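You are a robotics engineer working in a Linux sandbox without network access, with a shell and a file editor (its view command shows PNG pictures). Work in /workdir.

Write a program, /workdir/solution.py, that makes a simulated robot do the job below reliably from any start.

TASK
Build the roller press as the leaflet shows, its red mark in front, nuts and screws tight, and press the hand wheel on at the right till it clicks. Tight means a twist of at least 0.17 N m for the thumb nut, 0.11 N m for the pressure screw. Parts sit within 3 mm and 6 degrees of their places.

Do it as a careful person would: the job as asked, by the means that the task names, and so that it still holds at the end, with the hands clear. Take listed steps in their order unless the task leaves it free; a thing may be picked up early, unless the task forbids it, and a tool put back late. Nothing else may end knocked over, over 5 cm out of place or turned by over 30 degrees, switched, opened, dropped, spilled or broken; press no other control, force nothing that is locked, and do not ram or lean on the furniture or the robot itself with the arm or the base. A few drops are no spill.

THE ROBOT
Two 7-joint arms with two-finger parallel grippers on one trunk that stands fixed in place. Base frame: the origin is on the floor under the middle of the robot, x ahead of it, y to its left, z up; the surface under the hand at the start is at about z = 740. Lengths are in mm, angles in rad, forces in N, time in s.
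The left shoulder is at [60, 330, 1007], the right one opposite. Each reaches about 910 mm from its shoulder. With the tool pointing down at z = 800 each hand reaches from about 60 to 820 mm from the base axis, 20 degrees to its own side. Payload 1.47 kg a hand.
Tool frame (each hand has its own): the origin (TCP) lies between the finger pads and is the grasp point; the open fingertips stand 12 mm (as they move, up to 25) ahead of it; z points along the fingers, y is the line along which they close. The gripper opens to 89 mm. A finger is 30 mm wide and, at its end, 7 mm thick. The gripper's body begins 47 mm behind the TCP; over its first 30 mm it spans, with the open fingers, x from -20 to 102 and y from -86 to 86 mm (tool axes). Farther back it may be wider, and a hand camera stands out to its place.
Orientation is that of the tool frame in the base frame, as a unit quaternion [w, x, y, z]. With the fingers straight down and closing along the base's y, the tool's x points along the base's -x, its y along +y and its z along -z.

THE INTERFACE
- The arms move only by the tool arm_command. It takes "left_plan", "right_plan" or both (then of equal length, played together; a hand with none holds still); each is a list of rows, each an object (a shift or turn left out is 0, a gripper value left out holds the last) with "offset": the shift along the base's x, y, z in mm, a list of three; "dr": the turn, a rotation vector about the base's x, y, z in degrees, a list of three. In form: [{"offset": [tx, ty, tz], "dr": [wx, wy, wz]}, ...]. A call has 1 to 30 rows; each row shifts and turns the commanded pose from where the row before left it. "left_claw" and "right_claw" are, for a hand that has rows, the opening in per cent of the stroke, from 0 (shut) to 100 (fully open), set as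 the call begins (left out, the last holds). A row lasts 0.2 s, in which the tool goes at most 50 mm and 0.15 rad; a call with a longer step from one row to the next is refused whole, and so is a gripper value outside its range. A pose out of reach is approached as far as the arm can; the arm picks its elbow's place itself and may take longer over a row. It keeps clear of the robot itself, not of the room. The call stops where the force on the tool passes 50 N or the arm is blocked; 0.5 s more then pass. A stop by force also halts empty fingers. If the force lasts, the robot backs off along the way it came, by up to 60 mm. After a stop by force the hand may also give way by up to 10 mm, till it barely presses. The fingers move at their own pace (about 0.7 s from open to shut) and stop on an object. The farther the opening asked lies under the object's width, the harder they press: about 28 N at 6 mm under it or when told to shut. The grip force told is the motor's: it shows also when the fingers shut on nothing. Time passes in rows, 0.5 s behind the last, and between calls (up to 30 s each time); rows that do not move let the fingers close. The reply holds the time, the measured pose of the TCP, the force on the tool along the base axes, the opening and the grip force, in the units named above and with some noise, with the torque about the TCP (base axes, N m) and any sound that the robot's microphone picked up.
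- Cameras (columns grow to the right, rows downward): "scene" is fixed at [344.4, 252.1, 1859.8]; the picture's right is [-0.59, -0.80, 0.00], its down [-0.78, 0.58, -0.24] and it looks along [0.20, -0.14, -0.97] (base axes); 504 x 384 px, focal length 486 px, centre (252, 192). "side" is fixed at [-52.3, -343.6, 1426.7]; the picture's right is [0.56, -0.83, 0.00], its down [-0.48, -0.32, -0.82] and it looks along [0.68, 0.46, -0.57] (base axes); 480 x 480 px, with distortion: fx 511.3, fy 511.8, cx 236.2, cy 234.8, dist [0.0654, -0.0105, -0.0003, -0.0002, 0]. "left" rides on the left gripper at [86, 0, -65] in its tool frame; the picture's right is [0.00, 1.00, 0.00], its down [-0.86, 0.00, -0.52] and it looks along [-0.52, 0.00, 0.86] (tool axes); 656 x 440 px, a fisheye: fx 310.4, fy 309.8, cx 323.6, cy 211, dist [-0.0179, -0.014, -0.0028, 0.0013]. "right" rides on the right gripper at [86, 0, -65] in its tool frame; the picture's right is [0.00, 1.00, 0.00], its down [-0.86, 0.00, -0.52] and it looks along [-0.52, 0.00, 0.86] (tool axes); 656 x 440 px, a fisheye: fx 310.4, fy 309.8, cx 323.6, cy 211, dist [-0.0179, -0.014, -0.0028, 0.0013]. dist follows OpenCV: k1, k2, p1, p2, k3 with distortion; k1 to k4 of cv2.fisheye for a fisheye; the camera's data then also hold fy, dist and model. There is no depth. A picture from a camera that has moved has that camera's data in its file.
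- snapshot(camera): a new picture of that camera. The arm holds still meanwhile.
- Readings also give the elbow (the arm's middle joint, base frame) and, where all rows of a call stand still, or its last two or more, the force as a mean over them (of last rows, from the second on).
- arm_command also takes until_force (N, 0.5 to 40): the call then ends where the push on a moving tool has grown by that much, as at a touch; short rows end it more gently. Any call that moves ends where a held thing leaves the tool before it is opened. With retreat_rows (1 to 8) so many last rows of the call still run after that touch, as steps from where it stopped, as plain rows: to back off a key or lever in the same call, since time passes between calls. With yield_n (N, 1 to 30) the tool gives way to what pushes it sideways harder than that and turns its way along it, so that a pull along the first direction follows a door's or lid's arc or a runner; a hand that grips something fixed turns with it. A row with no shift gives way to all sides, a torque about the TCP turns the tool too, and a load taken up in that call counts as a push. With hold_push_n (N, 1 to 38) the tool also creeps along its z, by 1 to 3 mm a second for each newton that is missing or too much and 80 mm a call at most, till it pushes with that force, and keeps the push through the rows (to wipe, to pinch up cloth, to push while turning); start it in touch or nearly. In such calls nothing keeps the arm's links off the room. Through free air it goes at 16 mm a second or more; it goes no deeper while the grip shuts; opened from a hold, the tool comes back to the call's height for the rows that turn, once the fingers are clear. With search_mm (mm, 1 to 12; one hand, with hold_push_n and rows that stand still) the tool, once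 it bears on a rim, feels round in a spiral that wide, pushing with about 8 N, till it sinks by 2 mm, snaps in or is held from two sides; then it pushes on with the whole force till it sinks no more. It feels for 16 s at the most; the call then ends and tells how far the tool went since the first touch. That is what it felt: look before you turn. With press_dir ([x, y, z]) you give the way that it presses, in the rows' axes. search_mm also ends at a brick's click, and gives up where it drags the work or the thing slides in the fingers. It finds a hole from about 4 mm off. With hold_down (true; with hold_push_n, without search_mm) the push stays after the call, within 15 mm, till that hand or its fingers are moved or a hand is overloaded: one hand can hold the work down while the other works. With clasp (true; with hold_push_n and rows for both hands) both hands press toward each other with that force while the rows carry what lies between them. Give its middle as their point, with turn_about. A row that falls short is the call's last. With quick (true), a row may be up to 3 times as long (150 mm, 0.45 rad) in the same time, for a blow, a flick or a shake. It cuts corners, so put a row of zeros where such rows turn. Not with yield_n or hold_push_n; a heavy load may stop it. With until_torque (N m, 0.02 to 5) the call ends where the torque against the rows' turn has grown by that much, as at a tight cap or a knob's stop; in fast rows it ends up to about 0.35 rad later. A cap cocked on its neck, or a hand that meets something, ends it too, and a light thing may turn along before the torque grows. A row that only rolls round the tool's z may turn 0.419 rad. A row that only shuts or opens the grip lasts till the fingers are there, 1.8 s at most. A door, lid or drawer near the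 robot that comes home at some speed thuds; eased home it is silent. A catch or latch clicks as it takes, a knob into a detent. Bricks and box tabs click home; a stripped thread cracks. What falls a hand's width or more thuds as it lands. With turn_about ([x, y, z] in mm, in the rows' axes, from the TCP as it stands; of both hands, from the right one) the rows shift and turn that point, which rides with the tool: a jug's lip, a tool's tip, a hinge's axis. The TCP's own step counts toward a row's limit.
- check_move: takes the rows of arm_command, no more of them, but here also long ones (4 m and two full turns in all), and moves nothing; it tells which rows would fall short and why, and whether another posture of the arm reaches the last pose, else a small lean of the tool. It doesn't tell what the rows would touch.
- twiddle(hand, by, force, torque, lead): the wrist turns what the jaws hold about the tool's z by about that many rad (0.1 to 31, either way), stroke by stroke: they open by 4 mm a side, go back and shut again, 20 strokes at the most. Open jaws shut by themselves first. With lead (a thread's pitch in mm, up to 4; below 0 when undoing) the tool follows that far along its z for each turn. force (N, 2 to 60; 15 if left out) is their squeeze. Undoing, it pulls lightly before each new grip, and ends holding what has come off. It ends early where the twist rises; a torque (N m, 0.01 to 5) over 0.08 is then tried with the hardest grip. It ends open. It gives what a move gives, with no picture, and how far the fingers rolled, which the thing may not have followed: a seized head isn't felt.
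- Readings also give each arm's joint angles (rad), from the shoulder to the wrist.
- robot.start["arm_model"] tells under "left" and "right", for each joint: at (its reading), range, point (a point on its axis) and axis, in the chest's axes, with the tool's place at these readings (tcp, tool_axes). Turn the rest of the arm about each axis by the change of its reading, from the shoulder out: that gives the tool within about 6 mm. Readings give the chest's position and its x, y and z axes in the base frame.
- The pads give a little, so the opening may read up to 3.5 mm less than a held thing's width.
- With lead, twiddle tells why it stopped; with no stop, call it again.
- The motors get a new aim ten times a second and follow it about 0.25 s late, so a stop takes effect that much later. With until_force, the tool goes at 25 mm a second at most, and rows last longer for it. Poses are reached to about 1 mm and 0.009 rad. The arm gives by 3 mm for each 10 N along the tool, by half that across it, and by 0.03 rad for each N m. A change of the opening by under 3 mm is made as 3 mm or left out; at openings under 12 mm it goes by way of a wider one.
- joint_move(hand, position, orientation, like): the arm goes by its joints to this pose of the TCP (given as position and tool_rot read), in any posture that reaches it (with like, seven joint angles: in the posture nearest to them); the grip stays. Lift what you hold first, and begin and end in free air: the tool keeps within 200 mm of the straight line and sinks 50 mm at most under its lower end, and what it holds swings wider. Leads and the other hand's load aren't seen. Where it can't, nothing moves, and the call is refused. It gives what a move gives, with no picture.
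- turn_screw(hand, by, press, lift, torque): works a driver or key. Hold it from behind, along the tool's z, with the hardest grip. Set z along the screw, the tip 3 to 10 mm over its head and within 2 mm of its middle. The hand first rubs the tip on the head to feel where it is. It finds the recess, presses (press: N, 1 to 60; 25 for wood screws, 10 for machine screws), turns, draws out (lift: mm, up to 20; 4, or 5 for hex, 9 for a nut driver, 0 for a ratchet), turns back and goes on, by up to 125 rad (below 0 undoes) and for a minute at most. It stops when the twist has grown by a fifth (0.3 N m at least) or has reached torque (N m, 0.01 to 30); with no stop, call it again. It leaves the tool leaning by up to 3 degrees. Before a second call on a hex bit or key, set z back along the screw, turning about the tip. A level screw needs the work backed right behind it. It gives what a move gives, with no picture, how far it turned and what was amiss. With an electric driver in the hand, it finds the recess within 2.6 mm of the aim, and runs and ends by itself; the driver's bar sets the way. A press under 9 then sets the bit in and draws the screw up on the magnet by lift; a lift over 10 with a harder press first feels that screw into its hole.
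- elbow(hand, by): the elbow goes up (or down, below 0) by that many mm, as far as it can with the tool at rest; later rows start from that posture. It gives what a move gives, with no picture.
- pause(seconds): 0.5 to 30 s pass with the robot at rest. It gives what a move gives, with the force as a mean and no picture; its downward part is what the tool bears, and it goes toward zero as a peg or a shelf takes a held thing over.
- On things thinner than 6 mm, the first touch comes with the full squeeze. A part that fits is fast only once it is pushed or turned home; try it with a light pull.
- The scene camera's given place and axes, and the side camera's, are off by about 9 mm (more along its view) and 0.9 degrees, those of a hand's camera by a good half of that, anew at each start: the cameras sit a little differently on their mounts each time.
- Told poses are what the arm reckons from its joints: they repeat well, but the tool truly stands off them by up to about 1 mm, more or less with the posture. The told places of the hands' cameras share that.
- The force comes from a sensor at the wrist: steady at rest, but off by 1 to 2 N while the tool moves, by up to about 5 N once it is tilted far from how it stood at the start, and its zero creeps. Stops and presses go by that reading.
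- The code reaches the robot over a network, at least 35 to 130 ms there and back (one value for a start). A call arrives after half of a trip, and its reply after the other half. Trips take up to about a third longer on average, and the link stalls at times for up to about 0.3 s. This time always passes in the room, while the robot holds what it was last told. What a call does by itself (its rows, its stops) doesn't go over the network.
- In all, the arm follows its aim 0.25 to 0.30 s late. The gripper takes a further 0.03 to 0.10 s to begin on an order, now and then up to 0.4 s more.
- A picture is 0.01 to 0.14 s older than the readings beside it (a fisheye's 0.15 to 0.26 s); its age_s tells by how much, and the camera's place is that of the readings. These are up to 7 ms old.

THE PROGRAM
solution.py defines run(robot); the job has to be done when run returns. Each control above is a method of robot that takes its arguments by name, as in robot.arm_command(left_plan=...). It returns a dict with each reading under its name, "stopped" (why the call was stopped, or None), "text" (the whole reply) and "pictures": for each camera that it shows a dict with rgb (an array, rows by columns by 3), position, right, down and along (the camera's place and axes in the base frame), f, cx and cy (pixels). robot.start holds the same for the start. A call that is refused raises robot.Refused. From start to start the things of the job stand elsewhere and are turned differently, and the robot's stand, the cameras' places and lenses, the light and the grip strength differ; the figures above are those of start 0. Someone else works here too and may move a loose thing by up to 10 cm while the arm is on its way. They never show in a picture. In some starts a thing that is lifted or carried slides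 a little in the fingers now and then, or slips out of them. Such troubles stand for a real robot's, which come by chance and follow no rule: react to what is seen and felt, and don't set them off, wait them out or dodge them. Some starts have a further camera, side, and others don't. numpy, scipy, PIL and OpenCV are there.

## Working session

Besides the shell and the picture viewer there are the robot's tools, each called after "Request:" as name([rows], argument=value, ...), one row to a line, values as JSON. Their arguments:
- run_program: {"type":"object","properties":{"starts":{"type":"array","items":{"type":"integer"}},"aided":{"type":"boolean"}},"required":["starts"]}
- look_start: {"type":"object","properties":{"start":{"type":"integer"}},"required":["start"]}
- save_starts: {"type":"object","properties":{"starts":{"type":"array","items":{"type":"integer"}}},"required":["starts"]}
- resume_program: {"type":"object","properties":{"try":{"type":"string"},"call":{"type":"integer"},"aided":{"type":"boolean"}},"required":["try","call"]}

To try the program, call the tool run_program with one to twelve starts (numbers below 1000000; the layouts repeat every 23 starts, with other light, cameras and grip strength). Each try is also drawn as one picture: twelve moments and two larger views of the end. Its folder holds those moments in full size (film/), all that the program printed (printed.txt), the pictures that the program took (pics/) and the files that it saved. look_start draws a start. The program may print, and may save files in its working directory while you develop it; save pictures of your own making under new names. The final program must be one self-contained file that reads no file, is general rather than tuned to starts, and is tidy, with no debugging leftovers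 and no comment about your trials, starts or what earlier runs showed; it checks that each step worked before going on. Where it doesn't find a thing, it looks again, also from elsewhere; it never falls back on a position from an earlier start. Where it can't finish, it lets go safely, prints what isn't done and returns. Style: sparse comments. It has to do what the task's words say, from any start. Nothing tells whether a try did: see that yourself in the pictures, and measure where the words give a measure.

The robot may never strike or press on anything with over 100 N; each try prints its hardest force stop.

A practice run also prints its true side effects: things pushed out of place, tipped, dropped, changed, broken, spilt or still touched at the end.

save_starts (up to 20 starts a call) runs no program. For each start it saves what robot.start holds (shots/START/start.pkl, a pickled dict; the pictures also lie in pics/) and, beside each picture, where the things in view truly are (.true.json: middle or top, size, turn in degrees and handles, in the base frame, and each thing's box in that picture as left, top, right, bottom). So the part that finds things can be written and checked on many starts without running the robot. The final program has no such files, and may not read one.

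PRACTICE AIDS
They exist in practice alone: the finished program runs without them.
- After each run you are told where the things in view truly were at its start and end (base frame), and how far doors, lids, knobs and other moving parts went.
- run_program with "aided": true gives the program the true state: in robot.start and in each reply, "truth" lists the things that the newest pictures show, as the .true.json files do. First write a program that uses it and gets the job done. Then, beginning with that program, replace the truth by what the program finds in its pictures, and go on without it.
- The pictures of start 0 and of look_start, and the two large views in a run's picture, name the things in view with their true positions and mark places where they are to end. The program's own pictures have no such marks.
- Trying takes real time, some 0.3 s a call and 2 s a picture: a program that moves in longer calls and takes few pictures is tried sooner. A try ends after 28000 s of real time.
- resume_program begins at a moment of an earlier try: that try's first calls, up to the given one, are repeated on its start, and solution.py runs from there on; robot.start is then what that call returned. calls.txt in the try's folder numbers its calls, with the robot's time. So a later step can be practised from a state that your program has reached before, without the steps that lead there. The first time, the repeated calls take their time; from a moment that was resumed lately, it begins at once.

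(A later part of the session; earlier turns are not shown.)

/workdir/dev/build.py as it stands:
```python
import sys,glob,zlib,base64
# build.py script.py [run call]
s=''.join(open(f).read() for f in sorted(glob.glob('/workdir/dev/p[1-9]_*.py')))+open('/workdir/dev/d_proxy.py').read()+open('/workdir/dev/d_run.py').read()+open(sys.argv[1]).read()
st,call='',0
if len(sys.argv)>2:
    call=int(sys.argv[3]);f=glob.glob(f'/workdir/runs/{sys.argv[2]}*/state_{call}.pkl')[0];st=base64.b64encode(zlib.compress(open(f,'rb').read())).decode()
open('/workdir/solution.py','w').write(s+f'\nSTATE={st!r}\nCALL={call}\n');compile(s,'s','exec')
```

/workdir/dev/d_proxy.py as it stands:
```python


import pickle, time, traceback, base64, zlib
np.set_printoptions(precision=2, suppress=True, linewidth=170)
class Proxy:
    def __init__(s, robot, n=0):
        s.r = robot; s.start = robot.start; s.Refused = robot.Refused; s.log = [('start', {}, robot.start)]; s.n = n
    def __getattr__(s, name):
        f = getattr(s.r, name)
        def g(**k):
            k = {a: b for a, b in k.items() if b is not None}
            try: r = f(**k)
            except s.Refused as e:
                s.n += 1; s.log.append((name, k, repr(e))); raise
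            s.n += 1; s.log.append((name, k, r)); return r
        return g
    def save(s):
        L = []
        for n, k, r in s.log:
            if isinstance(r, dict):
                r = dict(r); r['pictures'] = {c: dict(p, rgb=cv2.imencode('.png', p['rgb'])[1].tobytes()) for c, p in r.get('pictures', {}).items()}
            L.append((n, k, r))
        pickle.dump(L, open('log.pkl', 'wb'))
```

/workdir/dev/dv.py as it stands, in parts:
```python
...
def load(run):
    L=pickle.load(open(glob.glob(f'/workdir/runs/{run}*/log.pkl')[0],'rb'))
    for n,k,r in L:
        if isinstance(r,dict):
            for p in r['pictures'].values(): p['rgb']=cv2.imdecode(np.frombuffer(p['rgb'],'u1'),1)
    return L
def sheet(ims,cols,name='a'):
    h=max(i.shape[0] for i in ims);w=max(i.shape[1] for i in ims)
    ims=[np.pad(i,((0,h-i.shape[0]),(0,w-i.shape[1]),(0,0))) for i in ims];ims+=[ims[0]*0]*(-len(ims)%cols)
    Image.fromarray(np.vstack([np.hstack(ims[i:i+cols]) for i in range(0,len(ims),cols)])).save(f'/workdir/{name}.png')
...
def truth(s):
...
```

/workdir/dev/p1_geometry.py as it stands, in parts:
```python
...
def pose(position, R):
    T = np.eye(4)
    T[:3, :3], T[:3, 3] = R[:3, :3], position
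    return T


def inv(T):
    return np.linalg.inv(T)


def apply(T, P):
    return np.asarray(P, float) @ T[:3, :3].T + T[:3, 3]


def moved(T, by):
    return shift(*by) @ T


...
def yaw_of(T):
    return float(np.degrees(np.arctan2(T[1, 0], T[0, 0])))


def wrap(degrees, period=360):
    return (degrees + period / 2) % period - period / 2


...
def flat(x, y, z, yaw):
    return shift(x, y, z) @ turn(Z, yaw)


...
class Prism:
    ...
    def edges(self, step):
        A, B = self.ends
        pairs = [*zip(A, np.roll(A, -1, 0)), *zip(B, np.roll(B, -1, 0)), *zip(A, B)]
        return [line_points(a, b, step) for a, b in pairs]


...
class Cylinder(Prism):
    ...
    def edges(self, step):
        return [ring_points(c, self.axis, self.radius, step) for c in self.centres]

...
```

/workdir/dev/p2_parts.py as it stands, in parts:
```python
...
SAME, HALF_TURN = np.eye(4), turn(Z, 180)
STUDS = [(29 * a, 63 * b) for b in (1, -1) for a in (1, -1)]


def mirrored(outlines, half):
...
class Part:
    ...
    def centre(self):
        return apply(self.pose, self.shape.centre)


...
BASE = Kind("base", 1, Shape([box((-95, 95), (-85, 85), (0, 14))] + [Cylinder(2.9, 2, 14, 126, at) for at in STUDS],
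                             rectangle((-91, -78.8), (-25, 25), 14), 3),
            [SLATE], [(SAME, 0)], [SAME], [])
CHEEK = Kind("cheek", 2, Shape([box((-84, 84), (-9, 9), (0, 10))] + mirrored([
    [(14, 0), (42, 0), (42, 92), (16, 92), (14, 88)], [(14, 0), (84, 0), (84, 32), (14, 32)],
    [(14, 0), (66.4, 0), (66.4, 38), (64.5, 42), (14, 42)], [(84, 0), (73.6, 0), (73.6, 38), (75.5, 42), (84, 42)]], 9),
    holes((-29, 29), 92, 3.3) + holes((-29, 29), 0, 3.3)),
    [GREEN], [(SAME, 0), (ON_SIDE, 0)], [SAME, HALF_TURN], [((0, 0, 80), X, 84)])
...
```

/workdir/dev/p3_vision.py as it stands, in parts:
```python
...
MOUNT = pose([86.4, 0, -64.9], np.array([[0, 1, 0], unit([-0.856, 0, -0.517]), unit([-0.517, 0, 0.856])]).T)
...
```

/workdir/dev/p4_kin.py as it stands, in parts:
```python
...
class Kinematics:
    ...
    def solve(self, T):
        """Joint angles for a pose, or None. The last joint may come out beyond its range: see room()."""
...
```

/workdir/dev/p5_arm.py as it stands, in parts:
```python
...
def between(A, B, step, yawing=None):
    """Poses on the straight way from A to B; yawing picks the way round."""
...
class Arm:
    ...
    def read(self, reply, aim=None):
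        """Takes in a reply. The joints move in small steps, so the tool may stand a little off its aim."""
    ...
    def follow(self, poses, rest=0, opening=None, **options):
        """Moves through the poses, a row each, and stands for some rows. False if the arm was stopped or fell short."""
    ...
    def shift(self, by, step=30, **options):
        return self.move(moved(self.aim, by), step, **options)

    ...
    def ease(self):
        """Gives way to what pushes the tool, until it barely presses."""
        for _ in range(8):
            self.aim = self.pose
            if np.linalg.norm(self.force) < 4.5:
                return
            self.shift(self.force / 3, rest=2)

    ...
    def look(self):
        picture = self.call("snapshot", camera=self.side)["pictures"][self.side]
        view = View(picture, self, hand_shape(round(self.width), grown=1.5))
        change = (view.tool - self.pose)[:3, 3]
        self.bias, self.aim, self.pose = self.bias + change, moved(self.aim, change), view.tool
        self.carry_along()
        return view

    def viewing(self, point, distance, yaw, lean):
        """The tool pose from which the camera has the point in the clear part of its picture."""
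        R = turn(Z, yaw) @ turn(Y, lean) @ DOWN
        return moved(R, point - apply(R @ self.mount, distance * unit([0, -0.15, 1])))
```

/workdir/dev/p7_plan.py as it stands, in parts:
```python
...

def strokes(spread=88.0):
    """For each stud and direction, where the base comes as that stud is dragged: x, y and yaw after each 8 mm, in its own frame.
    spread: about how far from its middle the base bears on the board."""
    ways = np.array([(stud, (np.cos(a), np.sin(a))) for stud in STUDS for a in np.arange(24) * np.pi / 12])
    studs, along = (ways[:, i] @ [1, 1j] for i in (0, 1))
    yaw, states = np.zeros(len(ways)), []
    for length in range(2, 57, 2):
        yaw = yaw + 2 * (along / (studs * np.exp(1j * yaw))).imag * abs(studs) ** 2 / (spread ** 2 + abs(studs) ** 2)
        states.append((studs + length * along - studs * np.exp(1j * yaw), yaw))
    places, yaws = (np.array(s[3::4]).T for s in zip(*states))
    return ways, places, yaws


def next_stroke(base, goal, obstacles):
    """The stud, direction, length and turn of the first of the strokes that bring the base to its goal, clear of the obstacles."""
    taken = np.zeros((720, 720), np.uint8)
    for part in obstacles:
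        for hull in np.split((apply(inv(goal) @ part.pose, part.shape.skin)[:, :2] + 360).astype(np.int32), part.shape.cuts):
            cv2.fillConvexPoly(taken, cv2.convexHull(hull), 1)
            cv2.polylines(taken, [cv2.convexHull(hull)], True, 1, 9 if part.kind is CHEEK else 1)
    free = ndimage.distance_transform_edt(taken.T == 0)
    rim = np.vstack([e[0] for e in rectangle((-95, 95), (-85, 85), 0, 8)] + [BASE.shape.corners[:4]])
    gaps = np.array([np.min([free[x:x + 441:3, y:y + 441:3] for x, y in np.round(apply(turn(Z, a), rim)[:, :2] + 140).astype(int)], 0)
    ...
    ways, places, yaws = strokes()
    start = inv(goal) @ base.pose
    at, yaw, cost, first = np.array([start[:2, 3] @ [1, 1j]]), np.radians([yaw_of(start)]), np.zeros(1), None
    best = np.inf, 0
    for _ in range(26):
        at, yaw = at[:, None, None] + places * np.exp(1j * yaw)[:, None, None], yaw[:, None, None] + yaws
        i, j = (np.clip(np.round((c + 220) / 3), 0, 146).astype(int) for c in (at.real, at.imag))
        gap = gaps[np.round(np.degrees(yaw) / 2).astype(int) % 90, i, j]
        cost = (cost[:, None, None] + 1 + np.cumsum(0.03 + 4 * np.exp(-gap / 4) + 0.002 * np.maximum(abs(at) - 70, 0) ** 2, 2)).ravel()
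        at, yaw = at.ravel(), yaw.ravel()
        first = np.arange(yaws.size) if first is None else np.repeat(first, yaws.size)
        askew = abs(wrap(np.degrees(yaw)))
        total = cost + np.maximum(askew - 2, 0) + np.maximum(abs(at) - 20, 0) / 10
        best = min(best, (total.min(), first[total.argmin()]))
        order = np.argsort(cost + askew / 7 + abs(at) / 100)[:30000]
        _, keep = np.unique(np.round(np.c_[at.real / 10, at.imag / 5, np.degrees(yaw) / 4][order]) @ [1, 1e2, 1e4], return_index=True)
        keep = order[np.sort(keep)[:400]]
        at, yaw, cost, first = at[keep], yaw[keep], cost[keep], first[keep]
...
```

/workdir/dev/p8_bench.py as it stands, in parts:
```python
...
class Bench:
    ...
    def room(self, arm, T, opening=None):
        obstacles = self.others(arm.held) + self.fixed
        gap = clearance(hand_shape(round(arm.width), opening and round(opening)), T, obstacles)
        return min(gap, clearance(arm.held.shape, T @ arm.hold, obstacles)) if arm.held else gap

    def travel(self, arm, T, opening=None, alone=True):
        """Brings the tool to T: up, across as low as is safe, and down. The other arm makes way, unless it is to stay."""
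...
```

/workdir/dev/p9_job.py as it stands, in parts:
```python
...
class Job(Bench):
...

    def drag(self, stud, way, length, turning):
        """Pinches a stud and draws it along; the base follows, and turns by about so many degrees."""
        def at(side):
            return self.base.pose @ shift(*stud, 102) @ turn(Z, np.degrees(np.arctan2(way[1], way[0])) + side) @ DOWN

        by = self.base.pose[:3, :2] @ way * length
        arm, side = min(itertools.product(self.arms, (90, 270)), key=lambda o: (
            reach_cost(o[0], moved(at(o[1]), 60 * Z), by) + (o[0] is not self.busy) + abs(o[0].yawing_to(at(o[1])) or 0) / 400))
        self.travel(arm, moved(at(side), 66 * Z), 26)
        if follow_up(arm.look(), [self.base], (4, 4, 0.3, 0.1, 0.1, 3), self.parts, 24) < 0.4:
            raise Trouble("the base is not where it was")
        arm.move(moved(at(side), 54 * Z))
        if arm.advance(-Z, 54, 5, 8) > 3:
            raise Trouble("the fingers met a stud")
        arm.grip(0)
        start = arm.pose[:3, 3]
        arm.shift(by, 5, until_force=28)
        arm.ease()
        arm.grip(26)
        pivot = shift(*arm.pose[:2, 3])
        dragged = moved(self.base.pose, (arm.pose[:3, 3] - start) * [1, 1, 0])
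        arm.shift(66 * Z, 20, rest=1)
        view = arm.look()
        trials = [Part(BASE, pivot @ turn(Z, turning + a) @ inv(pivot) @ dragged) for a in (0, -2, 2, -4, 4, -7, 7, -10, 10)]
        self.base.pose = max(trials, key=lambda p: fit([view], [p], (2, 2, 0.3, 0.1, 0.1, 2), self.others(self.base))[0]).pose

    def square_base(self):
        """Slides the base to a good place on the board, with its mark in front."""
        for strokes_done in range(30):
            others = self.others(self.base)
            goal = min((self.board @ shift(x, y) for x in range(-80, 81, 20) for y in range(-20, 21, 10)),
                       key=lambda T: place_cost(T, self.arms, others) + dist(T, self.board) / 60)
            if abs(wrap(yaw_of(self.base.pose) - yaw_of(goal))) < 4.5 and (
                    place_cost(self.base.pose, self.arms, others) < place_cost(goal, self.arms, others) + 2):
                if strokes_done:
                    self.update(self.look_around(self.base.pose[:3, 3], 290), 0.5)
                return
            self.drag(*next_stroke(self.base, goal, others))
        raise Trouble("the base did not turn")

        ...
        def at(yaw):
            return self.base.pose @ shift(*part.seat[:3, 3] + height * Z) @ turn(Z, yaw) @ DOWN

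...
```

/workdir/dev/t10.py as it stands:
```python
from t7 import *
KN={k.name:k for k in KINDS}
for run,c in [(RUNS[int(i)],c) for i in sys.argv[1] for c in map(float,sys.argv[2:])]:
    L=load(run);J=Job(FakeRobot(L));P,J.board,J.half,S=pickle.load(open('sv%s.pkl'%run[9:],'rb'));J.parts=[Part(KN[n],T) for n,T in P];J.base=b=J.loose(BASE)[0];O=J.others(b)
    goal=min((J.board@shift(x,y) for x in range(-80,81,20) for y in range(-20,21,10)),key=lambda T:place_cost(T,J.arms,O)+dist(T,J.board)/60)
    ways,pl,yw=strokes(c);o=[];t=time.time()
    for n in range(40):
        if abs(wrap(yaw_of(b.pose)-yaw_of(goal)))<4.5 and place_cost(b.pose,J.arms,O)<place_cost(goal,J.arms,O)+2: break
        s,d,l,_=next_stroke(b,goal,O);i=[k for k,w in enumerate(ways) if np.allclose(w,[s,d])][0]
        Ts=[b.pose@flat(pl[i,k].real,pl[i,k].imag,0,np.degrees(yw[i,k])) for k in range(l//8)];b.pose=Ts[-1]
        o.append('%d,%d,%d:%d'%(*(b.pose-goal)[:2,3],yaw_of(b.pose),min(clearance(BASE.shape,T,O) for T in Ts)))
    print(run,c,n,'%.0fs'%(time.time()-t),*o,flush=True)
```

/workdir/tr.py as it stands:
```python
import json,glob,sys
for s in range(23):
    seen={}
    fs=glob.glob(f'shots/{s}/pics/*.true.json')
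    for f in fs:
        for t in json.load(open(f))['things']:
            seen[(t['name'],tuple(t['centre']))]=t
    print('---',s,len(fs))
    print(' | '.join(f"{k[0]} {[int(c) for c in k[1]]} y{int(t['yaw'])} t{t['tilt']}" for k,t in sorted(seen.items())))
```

```bash
cd /workdir/dev; export OMP_NUM_THREADS=1; python - <<'E'
from dv import *
L=load('029_start0');t0=0
ms=[(i,k) for i,(n,k,r) in enumerate(L) if n=='mark']
for (i,k),(j,k2) in zip(ms,ms[1:]):
    f=[(x['who'],x['share'],x['count'],x['d']) for n,x,r in L[i:j] if n=='fit']
    g=lambda w:[x for x in f if x[0]==w]
    fh=g('find_held');ins=g('inspect')
    print('%-28s %3d'%(k['name'],k2['n']-k['n']),'take',*['%.2f'%x[1] for x in g('follow_up')],'held',*['%.2f/%.2f'%(fh[q][1],max(y[1] for y in fh[q:q+29])) for q in range(0,len(fh),29)][:3],'press',*['%.2f'%x[1] for x in g('find_press')][:5],'insp',*['%.2f(%.1f)'%(x[1],np.linalg.norm(x[3][:3])) for x in ins[::5]][:2])
E
```

```text
0 find the parts              24 take held press insp
1 square the base              0 take held press insp
2 fit a cheek                 23 take 0.80 held 0.83/0.84 press 0.84 0.86 0.69 insp 0.84(1.0)
3 fit a cheek                 22 take 0.82 held 0.77/0.78 press 0.78 0.76 0.64 insp 0.76(0.8)
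4 fit a bearing               19 take 0.78 held 0.80/0.82 press 0.78 0.77 0.73 insp 0.95(0.5)
5 fit a bearing               18 take 0.80 held 0.72/0.80 press 0.76 0.75 0.66 insp 0.98(0.2)
6 fit a runner                73 take 0.74 held 0.68/0.68 0.67/0.69 0.45/0.69 press 0.72 0.65 0.65 0.62 0.66 insp 0.77(0.7)
7 fit a runner                97 take 0.77 held 0.76/0.84 0.34/0.82 0.38/0.78 press 0.69 0.66 0.63 0.68 0.67 insp 0.74(0.9)
8 fit a bed roller            20 take 0.82 held 0.72/0.76 press 0.65 0.63 0.59 insp 0.81(0.4)
9 fit a sliding bed           34 take 0.77 held 0.76/0.79 press 0.70 0.66 0.69 insp 0.84(0.7)
10 fit a drive roller         22 take 0.75 held 0.75/0.75 press 0.67 0.67 0.65 insp 0.70(1.2)
11 fit a bearing              19 take 0.78 held 0.78/0.80 press 0.67 0.68 0.68 insp 0.71(1.2)
12 fit a bearing              21 take 0.79 held 0.81/0.81 press 0.63 0.62 0.64 insp 0.81(0.8)
13 fit a bridge               20 take 0.91 held 0.84/0.84 press 0.67 0.68 0.65 insp 0.81(0.7)
14 fit a bridge               23 take 0.94 held 0.83/0.88 press 0.66 0.68 0.63 insp 0.86(0.7)
15 fit a thumb nut            21 take 0.71 held 0.63/0.63 0.66/0.66 press 0.65 0.66 0.65 insp 0.76(0.6)
16 screw a thumb nut down     10 take held press 0.69 0.60 insp 0.65(0.5)
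17 fit a thumb nut            18 take 0.68 held 0.59/0.61 0.69/0.70 press 0.61 0.63 0.64 insp 0.72(0.6)
18 screw a thumb nut down     13 take held press 0.66 0.63 insp 0.77(0.3)
19 fit a thumb nut            21 take 0.74 held 0.62/0.62 0.66/0.66 press 0.65 0.64 0.64 insp 0.75(0.7)
20 screw a thumb nut down     13 take held press 0.69 0.64 insp 0.69(0.5)
21 fit a thumb nut            18 take 0.75 held 0.59/0.59 0.64/0.64 press 0.65 0.65 0.63 insp 0.73(0.5)
22 screw a thumb nut down     13 take held press 0.64 0.66 insp 0.70(0.3)
23 tighten a thumb nut        27 take held press 0.61 insp
24 tighten a thumb nut        30 take held press 0.60 insp
25 tighten a thumb nut        32 take held press 0.66 insp
26 tighten a thumb nut        30 take held press 0.61 insp
27 fit a pressure screw       23 take 0.78 held 0.66/0.68 0.74/0.74 press 0.66 0.63 0.65 insp 0.80(0.8)
28 screw a pressure screw down  13 take held press 0.66 0.65 insp 0.80(0.6)
29 fit a pressure screw       23 take 0.83 held 0.74/0.85 press 0.58 0.55 0.55 insp 0.75(0.6)
30 screw a pressure screw down  11 take held press 0.64 0.62 insp 0.74(0.5)
31 tighten a pressure screw    7 take held press 0.63 0.61 insp 0.80(0.4)
32 tighten a pressure screw    8 take held press 0.65 0.67 insp 0.78(0.6)
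33 fit a hand wheel           20 take 0.82 held 0.82/0.89 press 0.72 0.75 0.71 insp 0.93(1.7)
34 press the hand wheel on    37 take held press 0.67 0.56 insp
35 check the press             7 take held press 0.60 insp 0.65(0.8) 0.59(0.7)
```

```bash
cd /workdir/dev; export OMP_NUM_THREADS=1; python tr.py 031 24 140 | grep "until_f=28" | cut -c1-150; python - <<'E'
import json,glob
for s in (0,5,9,12,13,14):
    t=[t for f in glob.glob(f'/workdir/shots/{s}/pics/*scene.true.json') for t in json.load(open(f))['things'] if 'base' in t['name']][0];print(s,{k:v for k,v in t.items() if k not in('box','name')})
from dv import *
L=load('031');P=[r['pictures'][k['camera']]['rgb'] for n,k,r in L if n=='snapshot']
L=load('029_start9');Q=[r['pictures'][k['camera']]['rgb'] for n,k,r in L if n=='snapshot']
sheet([(255*(i/255)**.7).astype('u1') for i in (Q[1],Q[2],P[0],P[3])],2)
E
```

```text
25 r 5 until_f=28 | 481.5 126.1 846.8 w5.6 F -5 7 -0
37 l 10 until_f=28 | 610.7 123.4 846.7 w5.6 F 5 -1 0 row 4 
47 l 12 until_f=28 | 622.1 122.0 845.7 w5.6 F 6 -2 0 row 5 
57 l 8 until_f=28 | 628.1 115.9 845.9 w5.6 F 4 -6 0 row 5 
67 l 9 until_f=28 | 642.4 115.5 846.2 w5.6 F 7 -0 0 row 6 
77 l 5 until_f=28 | 524.0 126.3 844.3 w5.6 F 8 -2 0 row 5 
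87 l 5 until_f=28 | 659.6 109.9 847.1 w5.6 F 2 -2 0 row 5 
96 l 9 until_f=28 | 622.6 37.4 845.7 w5.6 F 6 5 0
107 l 4 until_f=28 | 614.8 32.1 846.1 w5.6 F 6 6 0
118 l 4 until_f=28 | 529.9 137.4 844.5 w5.6 F -10 -6 3
129 l 4 until_f=28 | 530.9 137.3 843.5 w5.6 F 2 -3 0 row 4 
138 l 4 until_f=28 | 615.7 29.1 847.4 w5.6 F 4 7 0
0 {'centre': [613.0, 176.0, 809.0], 'size': [170.0, 190.0, 126.0], 'yaw': -91.0, 'tilt': 0, 'foot_top_z': [746.0, 872.0]}
5 {'centre': [601.0, 38.0, 809.0], 'size': [170.0, 190.0, 126.0], 'yaw': 83.0, 'tilt': 0, 'foot_top_z': [746.0, 872.0]}
9 {'centre': [517.0, 94.0, 808.0], 'size': [170.0, 190.0, 126.0], 'yaw': 2.0, 'tilt': 1, 'foot_top_z': [743.0, 872.0]}
12 {'centre': [624.0, 127.0, 809.0], 'size': [170.0, 190.0, 126.0], 'yaw': 4.0, 'tilt': 0, 'foot_top_z': [746.0, 872.0]}
13 {'centre': [609.0, 16.0, 809.0], 'size': [170.0, 190.0, 126.0], 'yaw': -92.0, 'tilt': 0, 'foot_top_z': [746.0, 872.0]}
14 {'centre': [689.0, 199.0, 809.0], 'size': [170.0, 190.0, 126.0], 'yaw': -86.0, 'tilt': 0, 'foot_top_z': [746.0, 872.0]}
```

View /workdir/a.png

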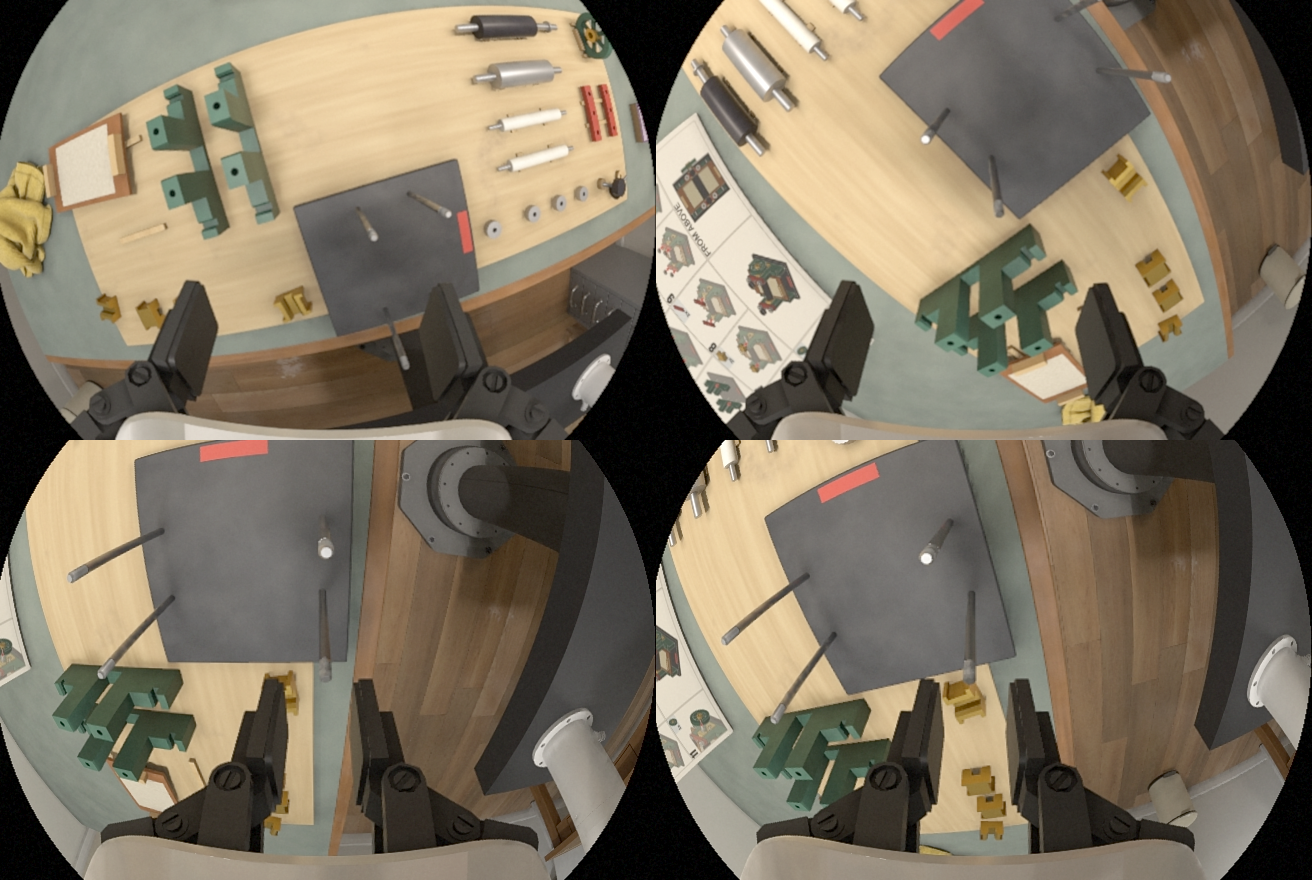

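```bash
cd /workdir/dev; export OMP_NUM_THREADS=1; python - <<'E'
from dv import *
for s in (0,12,5,9,13,14):
    P=truth(s);b=[p for p in P if p.kind is BASE][0];c=[p for p in P if p.kind is CHEEK];c.sort(key=lambda p:p.centre[1]);T=flat(*c[0].centre[:2],0,wrap(yaw_of(c[0].pose),180))
    print(s,(inv(T)@b.pose)[:2,3],yaw_of(T), pickle.load(open('sv%d.pkl'%s,'rb'))[2] if s!=14 else '')
E
cat > s2.py <<'E'
def script(b, R):
    L = b.arms[0]
    for tgt, yaw in (((440, 150), 180), ((440, 40), 150)):
      for lean in (-35, 35):
        T = L.viewing(np.array([*tgt, 748.]), 150, yaw, lean); print(T[:3, 3], T[:3, 2], (T @ MOUNT)[:3, 3], L.kinematics.room(L.kinematics.solve(T)), b.room(L, T, 89))
    for y in (165, 25):
        best = None
        for pitch in range(-60, 75, 10):
          for yaw in range(0, 360, 15):
            for d in (110, 150):
                T = L.viewing(np.array([440, y, 746.]), d, yaw, pitch); e = (T @ MOUNT)[:3, 3]
                el = (e[2] - 746) / d
                if e[0] < 430 and (best is None or el < best[0]) and L.kinematics.room(L.kinematics.solve(T)) > .1 and b.room(L, T, 0) > 12: best = el, T
        print(best[0], best[1][:3, 3], (best[1] @ MOUNT)[:3, 3])
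        b.travel(L, best[1], 0); L.look()
E
python build.py s2.py 029_start9 24
```

```text
0 [ -54.65 -134.97] -0.999999999998005 [167.36 441.98]
12 [ -36. -138.] 0.0 [164. 438.]
5 [ -89. -137.] 0.0 [164. 442.]
9 [-163.17 -123.17] 0.999999999998005 [165.16 441.1 ]
13 [-151. -149.] 0.0 [172. 440.]
14 [  26. -123.] 0.0 
```

Request:
resume_program(try="029_start9", call=24)

```text
start 9: the program ran to its end; ended at 78 s after 6 calls; force stops 0; side effects: none; picture: runs/032_start9/film.png
truly, at the start (base frame, mm): press base middle [517.0, 94.0, 808.0], turned 2.0 degrees; bed roller middle [693.0, -120.0, 762.0], turned -179.0 degrees; drive roller middle [758.0, -132.0, 762.0], turned -179.0 degrees; side cheek middle [678.0, 220.0, 792.0], turned -89.0 degrees; thin runner middle [634.0, -121.0, 754.0], turned -179.0 degrees; brass bearing middle [488.0, 223.0, 758.0], turned -169.0 degrees; brass bearing middle [508.0, 357.0, 758.0], turned -89.0 degrees; red bridge middle [629.0, -257.0, 757.0], turned -89.0 degrees; side cheek middle [677.0, 282.0, 792.0], turned -89.0 degrees; thin runner middle [584.0, -123.0, 754.0], turned -179.0 degrees; brass bearing middle [525.0, 506.0, 758.0], turned -105.0 degrees; brass bearing middle [507.0, 425.0, 758.0], turned -89.0 degrees; red bridge middle [630.0, -312.0, 757.0], turned -89.0 degrees; sliding bed middle [728.0, 470.0, 762.0], turned -6.0 degrees; thumb nut middle [513.0, -31.0, 753.0], turned -12.0 degrees; thumb nut middle [515.0, -97.0, 753.0], turned -89.0 degrees
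truly, at the end (base frame, mm): press base middle [517.0, 94.0, 808.0], turned 2.0 degrees; bed roller middle [693.0, -120.0, 762.0], turned -179.0 degrees; drive roller middle [758.0, -132.0, 762.0], turned -179.0 degrees; side cheek middle [678.0, 220.0, 792.0], turned -89.0 degrees; thin runner middle [634.0, -121.0, 754.0], turned -179.0 degrees; brass bearing middle [488.0, 223.0, 758.0], turned -169.0 degrees; brass bearing middle [508.0, 357.0, 758.0], turned -89.0 degrees; red bridge middle [629.0, -257.0, 757.0], turned -89.0 degrees; side cheek middle [677.0, 282.0, 792.0], turned -89.0 degrees; thin runner middle [584.0, -123.0, 754.0], turned -179.0 degrees; brass bearing middle [525.0, 506.0, 758.0], turned -105.0 degrees; brass bearing middle [507.0, 425.0, 758.0], turned -89.0 degrees; red bridge middle [630.0, -312.0, 757.0], turned -89.0 degrees; sliding bed middle [728.0, 470.0, 762.0], turned -6.0 degrees; thumb nut middle [513.0, -31.0, 753.0], turned -12.0 degrees; thumb nut middle [515.0, -97.0, 753.0], turned -89.0 degrees
[448.97 152.27 825.83] [-0.57  0.   -0.82] [556.97 152.27 829.44] 1.1655025018407565 2.27678870714837
[369.93 152.27 783.05] [ 0.57 -0.   -0.82] [403.48 152.27 885.77] 0.611172042023024 26.375286325783037
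[448.9   37.48 825.83] [-0.5   0.29 -0.82] [542.43 -16.52 829.44] 0.790616257942489 11.344913192135088
[380.45  77.   783.05] [ 0.5  -0.29 -0.82] [409.5   60.22 885.77] 2.2517348355700393 17.071732778243955
0.16250088388419878 [400.96 152.19 812.75] [304.94 126.46 770.38]
0.16250088388419878 [400.96  12.19 812.75] [304.94 -13.54 770.38]
real 15 calls 30
```

```bash
cd /workdir/dev; export OMP_NUM_THREADS=1; python - <<'E'
from dv import *
L=load('032');P=[r['pictures'][k['camera']]['rgb'] for n,k,r in L if n=='snapshot']
sheet([cv2.resize((255*(i[::-1,::-1][170:340,110:550]/255)**.55).astype('u1'),None,fx=3,fy=3,interpolation=cv2.INTER_CUBIC) for i in P],1)
E
```

```text
(no output)
```

View /workdir/a.png

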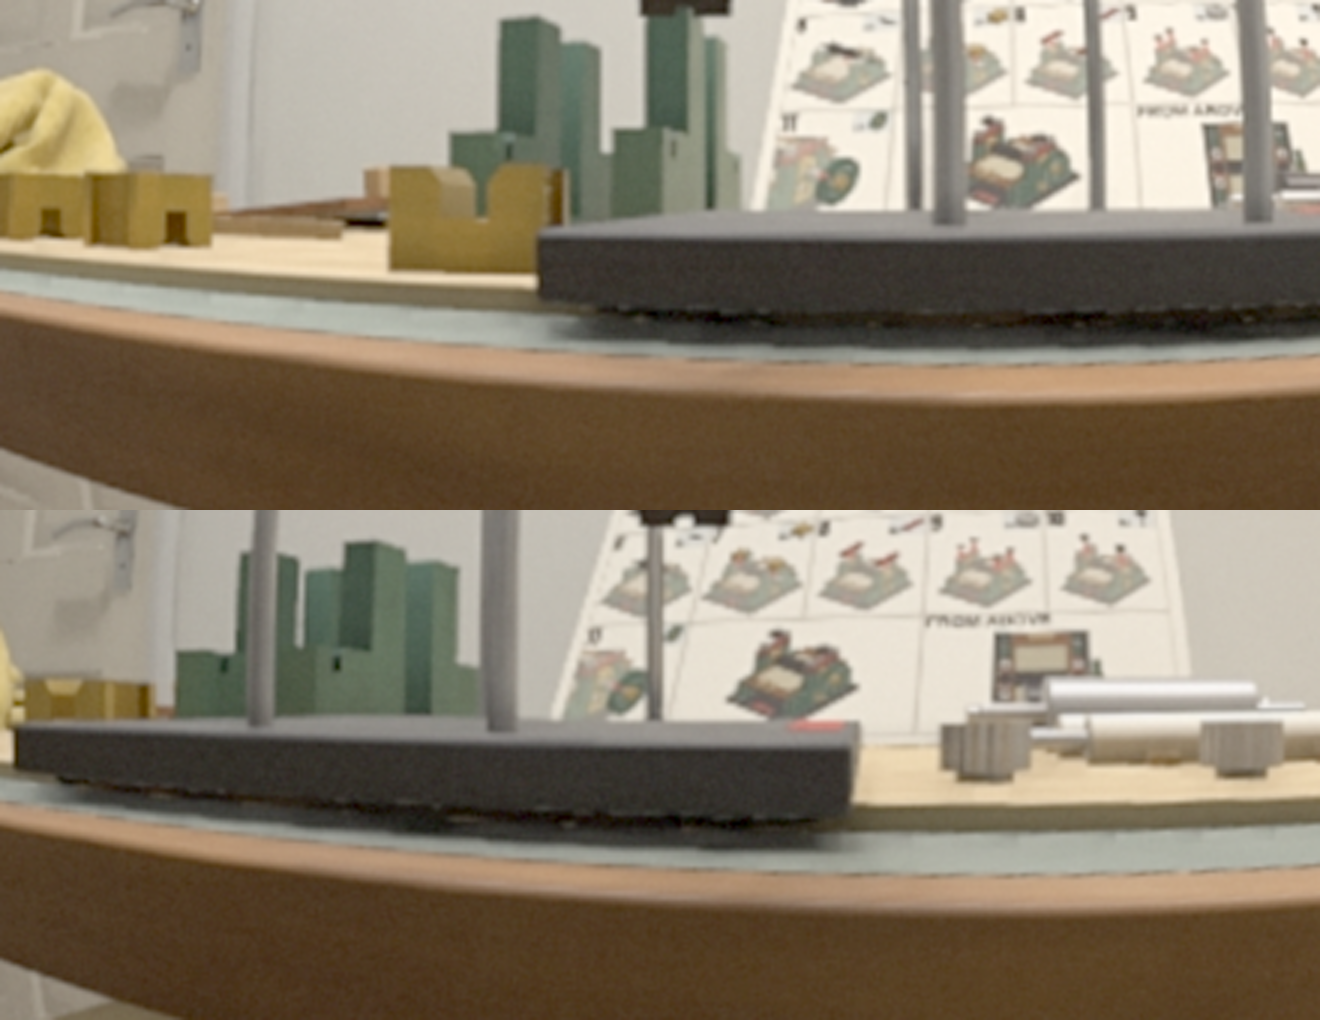

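```bash
cd /workdir/dev; python - <<'E'
def sub(f,a,b):
    s=open(f).read(); assert s.count(a)==1,(f,a,s.count(a)); open(f,'w').write(s.replace(a,b))
sub('p2_parts.py','STUDS = [(29 * a, 63 * b) for b in (1, -1) for a in (1, -1)]\n','STUDS = [(29 * a, 63 * b) for b in (1, -1) for a in (1, -1)]\nFEET = [(77 * a, 67 * b, 0) for b in (1, -1) for a in (1, -1)]\n')
sub('p7_plan.py','def next_stroke(base, goal, obstacles):\n    """The stud, direction, length and turn of the first of the strokes that bring the base to its goal, clear of the obstacles."""',
'def next_stroke(base, goal, obstacles, edges):\n    """The stud, direction, length and turn of the first of the strokes that bring the base to its goal, clear of the obstacles\n    and with its feet between the edges (x in the goal\'s frame)."""')
sub('p7_plan.py','''        cost = (cost[:, None, None] + 1 + np.cumsum(0.03 + 4 * np.exp(-gap / 4) + 0.002 * np.maximum(abs(at) - 70, 0) ** 2, 2)).ravel()
''','''        stance = FEET[0][0] * abs(np.cos(yaw)) + FEET[0][1] * abs(np.sin(yaw))
        beyond = np.maximum(edges[0] - at.real, at.real - edges[1]) + stance
        cost = (cost[:, None, None] + 1 + np.cumsum(0.03 + 4 * np.exp(-gap / 4) + 0.02 * np.maximum(beyond + 6, 0) ** 2, 2)).ravel()
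''')
sub('p7_plan.py','spread=88.0','spread=95.0')
sub('p9_job.py','''    def drag(self, stud, way, length, turning):
        """Pinches a stud and draws it along; the base follows, and turns by about so many degrees."""''','''    def drag(self, stud, way, length, turning, lift=0):
        """Pinches a stud, lifts it and draws it along; the base follows, and turns by about so many degrees."""''')
sub('p9_job.py','''        arm.shift(by, 5, until_force=28)
        arm.ease()
''','''        arm.follow([moved(arm.aim, lift * Z)] + between(moved(arm.aim, lift * Z), moved(arm.aim, by + lift * Z), 5), until_force=25)
        arm.shift(-Z * max(arm.pose[2, 3] - start[2], 0), 3, rest=1)
        arm.ease()
''')
sub('p9_job.py','''            self.drag(*next_stroke(self.base, goal, others))
''','''            on_board = inv(self.board) @ self.base.pose
            foot = max(apply(on_board, FEET), key=lambda f: abs(f[0]))
            if abs(foot[0]) > self.half[0] + 2:
                stud = max(STUDS, key=lambda s: apply(on_board, [*s, 0]) @ (foot - on_board[:3, 3]))
                self.drag(stud, -np.sign(foot[0]) * on_board[0, :2], abs(foot[0]) - self.half[0] + 18, 0, lift=8)
            else:
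                self.drag(*next_stroke(self.base, goal, others, (inv(goal) @ self.board)[0, 3] + self.half[0] * np.array([-1, 1])))
''')
s=open('t10.py').read().replace('next_stroke(b,goal,O)','next_stroke(b,goal,O,(inv(goal)@J.board)[0,3]+J.half[0]*np.array([-1,1]))').replace("'%d,%d,%d:%d'%(*(b.pose-goal)[:2,3],yaw_of(b.pose),","'%d,%d,%d:%d'%(abs(apply(inv(J.board)@b.pose,FEET)[:,0]).max()-J.half[0],(b.pose-goal)[1,3],yaw_of(b.pose),");open('t10.py','w').write(s)
E
export OMP_NUM_THREADS=1; (python t10.py 01 80 95 115 > o1.txt 2>&1 &) ; python t10.py 3 80 95 115 > o2.txt 2>&1; sleep 20; cat o1.txt o2.txt
```

```text
009_start9 80.0 10 7s -29,-6,82:12 -35,-11,78:14 -30,-2,72:14 -13,-11,64:14 -1,-3,59:12 -7,0,53:10 -5,-23,40:2 -32,-18,25:4 -72,-19,9:12 -79,-12,1:17
009_start9 95.0 10 6s -33,-4,84:12 -53,-5,78:13 -7,-10,66:12 -26,-12,58:13 -36,-26,53:6 -49,-20,46:7 -50,-26,44:7 -56,-21,35:8 -27,-17,19:9 -78,-11,3:18
009_start9 115.0 15 8s -36,-2,86:13 -54,-13,81:15 -58,-4,77:19 -4,-12,67:10 -20,-12,62:13 -32,-14,59:12 -30,-26,56:6 -52,-23,49:3 -40,-23,46:4 -46,-20,44:7 -44,-24,34:3 -51,-22,32:8 -20,-20,22:8 -41,-18,17:13 -75,-9,4:13
009_start12 80.0 9 5s -65,-5,81:14 -10,12,66:17 -16,-5,56:9 -18,-1,53:9 -6,6,50:8 -4,-12,39:8 -25,-17,28:9 -56,-7,14:12 -71,-5,-1:22
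009_start12 95.0 9 9s -66,-7,83:15 -11,10,71:15 -21,-12,61:10 -6,8,52:10 -4,-18,41:5 -7,-14,39:9 -35,-9,27:8 -67,-10,11:11 -69,-2,0:17
009_start12 115.0 13 12s -68,-10,86:14 -35,10,78:18 -7,-11,69:10 -34,0,59:9 1,5,51:8 -6,6,51:8 -2,-17,44:4 -8,-7,40:7 -5,-18,37:6 -16,-13,33:8 -63,-10,21:8 -49,-7,16:15 -62,0,4:21
010_start5 80.0 16 13s -5,13,153:13 -21,-2,140:7 -10,4,131:7 -5,0,130:11 -5,-14,121:9 -41,-13,109:10 -80,-9,94:14 -58,-11,84:13 -1,3,70:15 -11,-7,63:10 -21,-5,55:10 -22,0,52:9 -5,0,44:5 -11,-20,34:6 -53,-16,14:7 -75,-14,-1:15
010_start5 95.0 16 11s -4,16,157:16 -22,-11,141:10 -7,4,132:6 -6,-16,124:7 -5,-11,121:10 -31,-20,112:8 -43,-12,108:10 -74,-11,96:13 -64,7,82:17 -9,0,68:16 -33,-2,58:11 -6,3,50:8 -3,-18,41:8 -36,-11,28:9 -66,-11,12:13 -69,-3,0:17
010_start5 115.0 26 21s -3,19,161:18 -17,-2,152:10 -4,-3,148:13 -27,-2,141:12 -5,10,135:4 -4,-19,127:3 -4,-14,125:10 -5,-8,123:12 -26,-24,116:1 -25,-12,113:9 -70,-22,103:5 -67,4,94:11 -20,-5,86:18 -8,17,79:15 -11,-9,70:14 -33,0,62:10 -12,-2,57:8 -7,8,53:2 -3,-20,45:3 -5,-14,43:7 -3,-20,42:6 -44,-11,30:4 -34,-16,27:10 -62,-1,15:11 -57,7,4:15 -69,0,1:28
```

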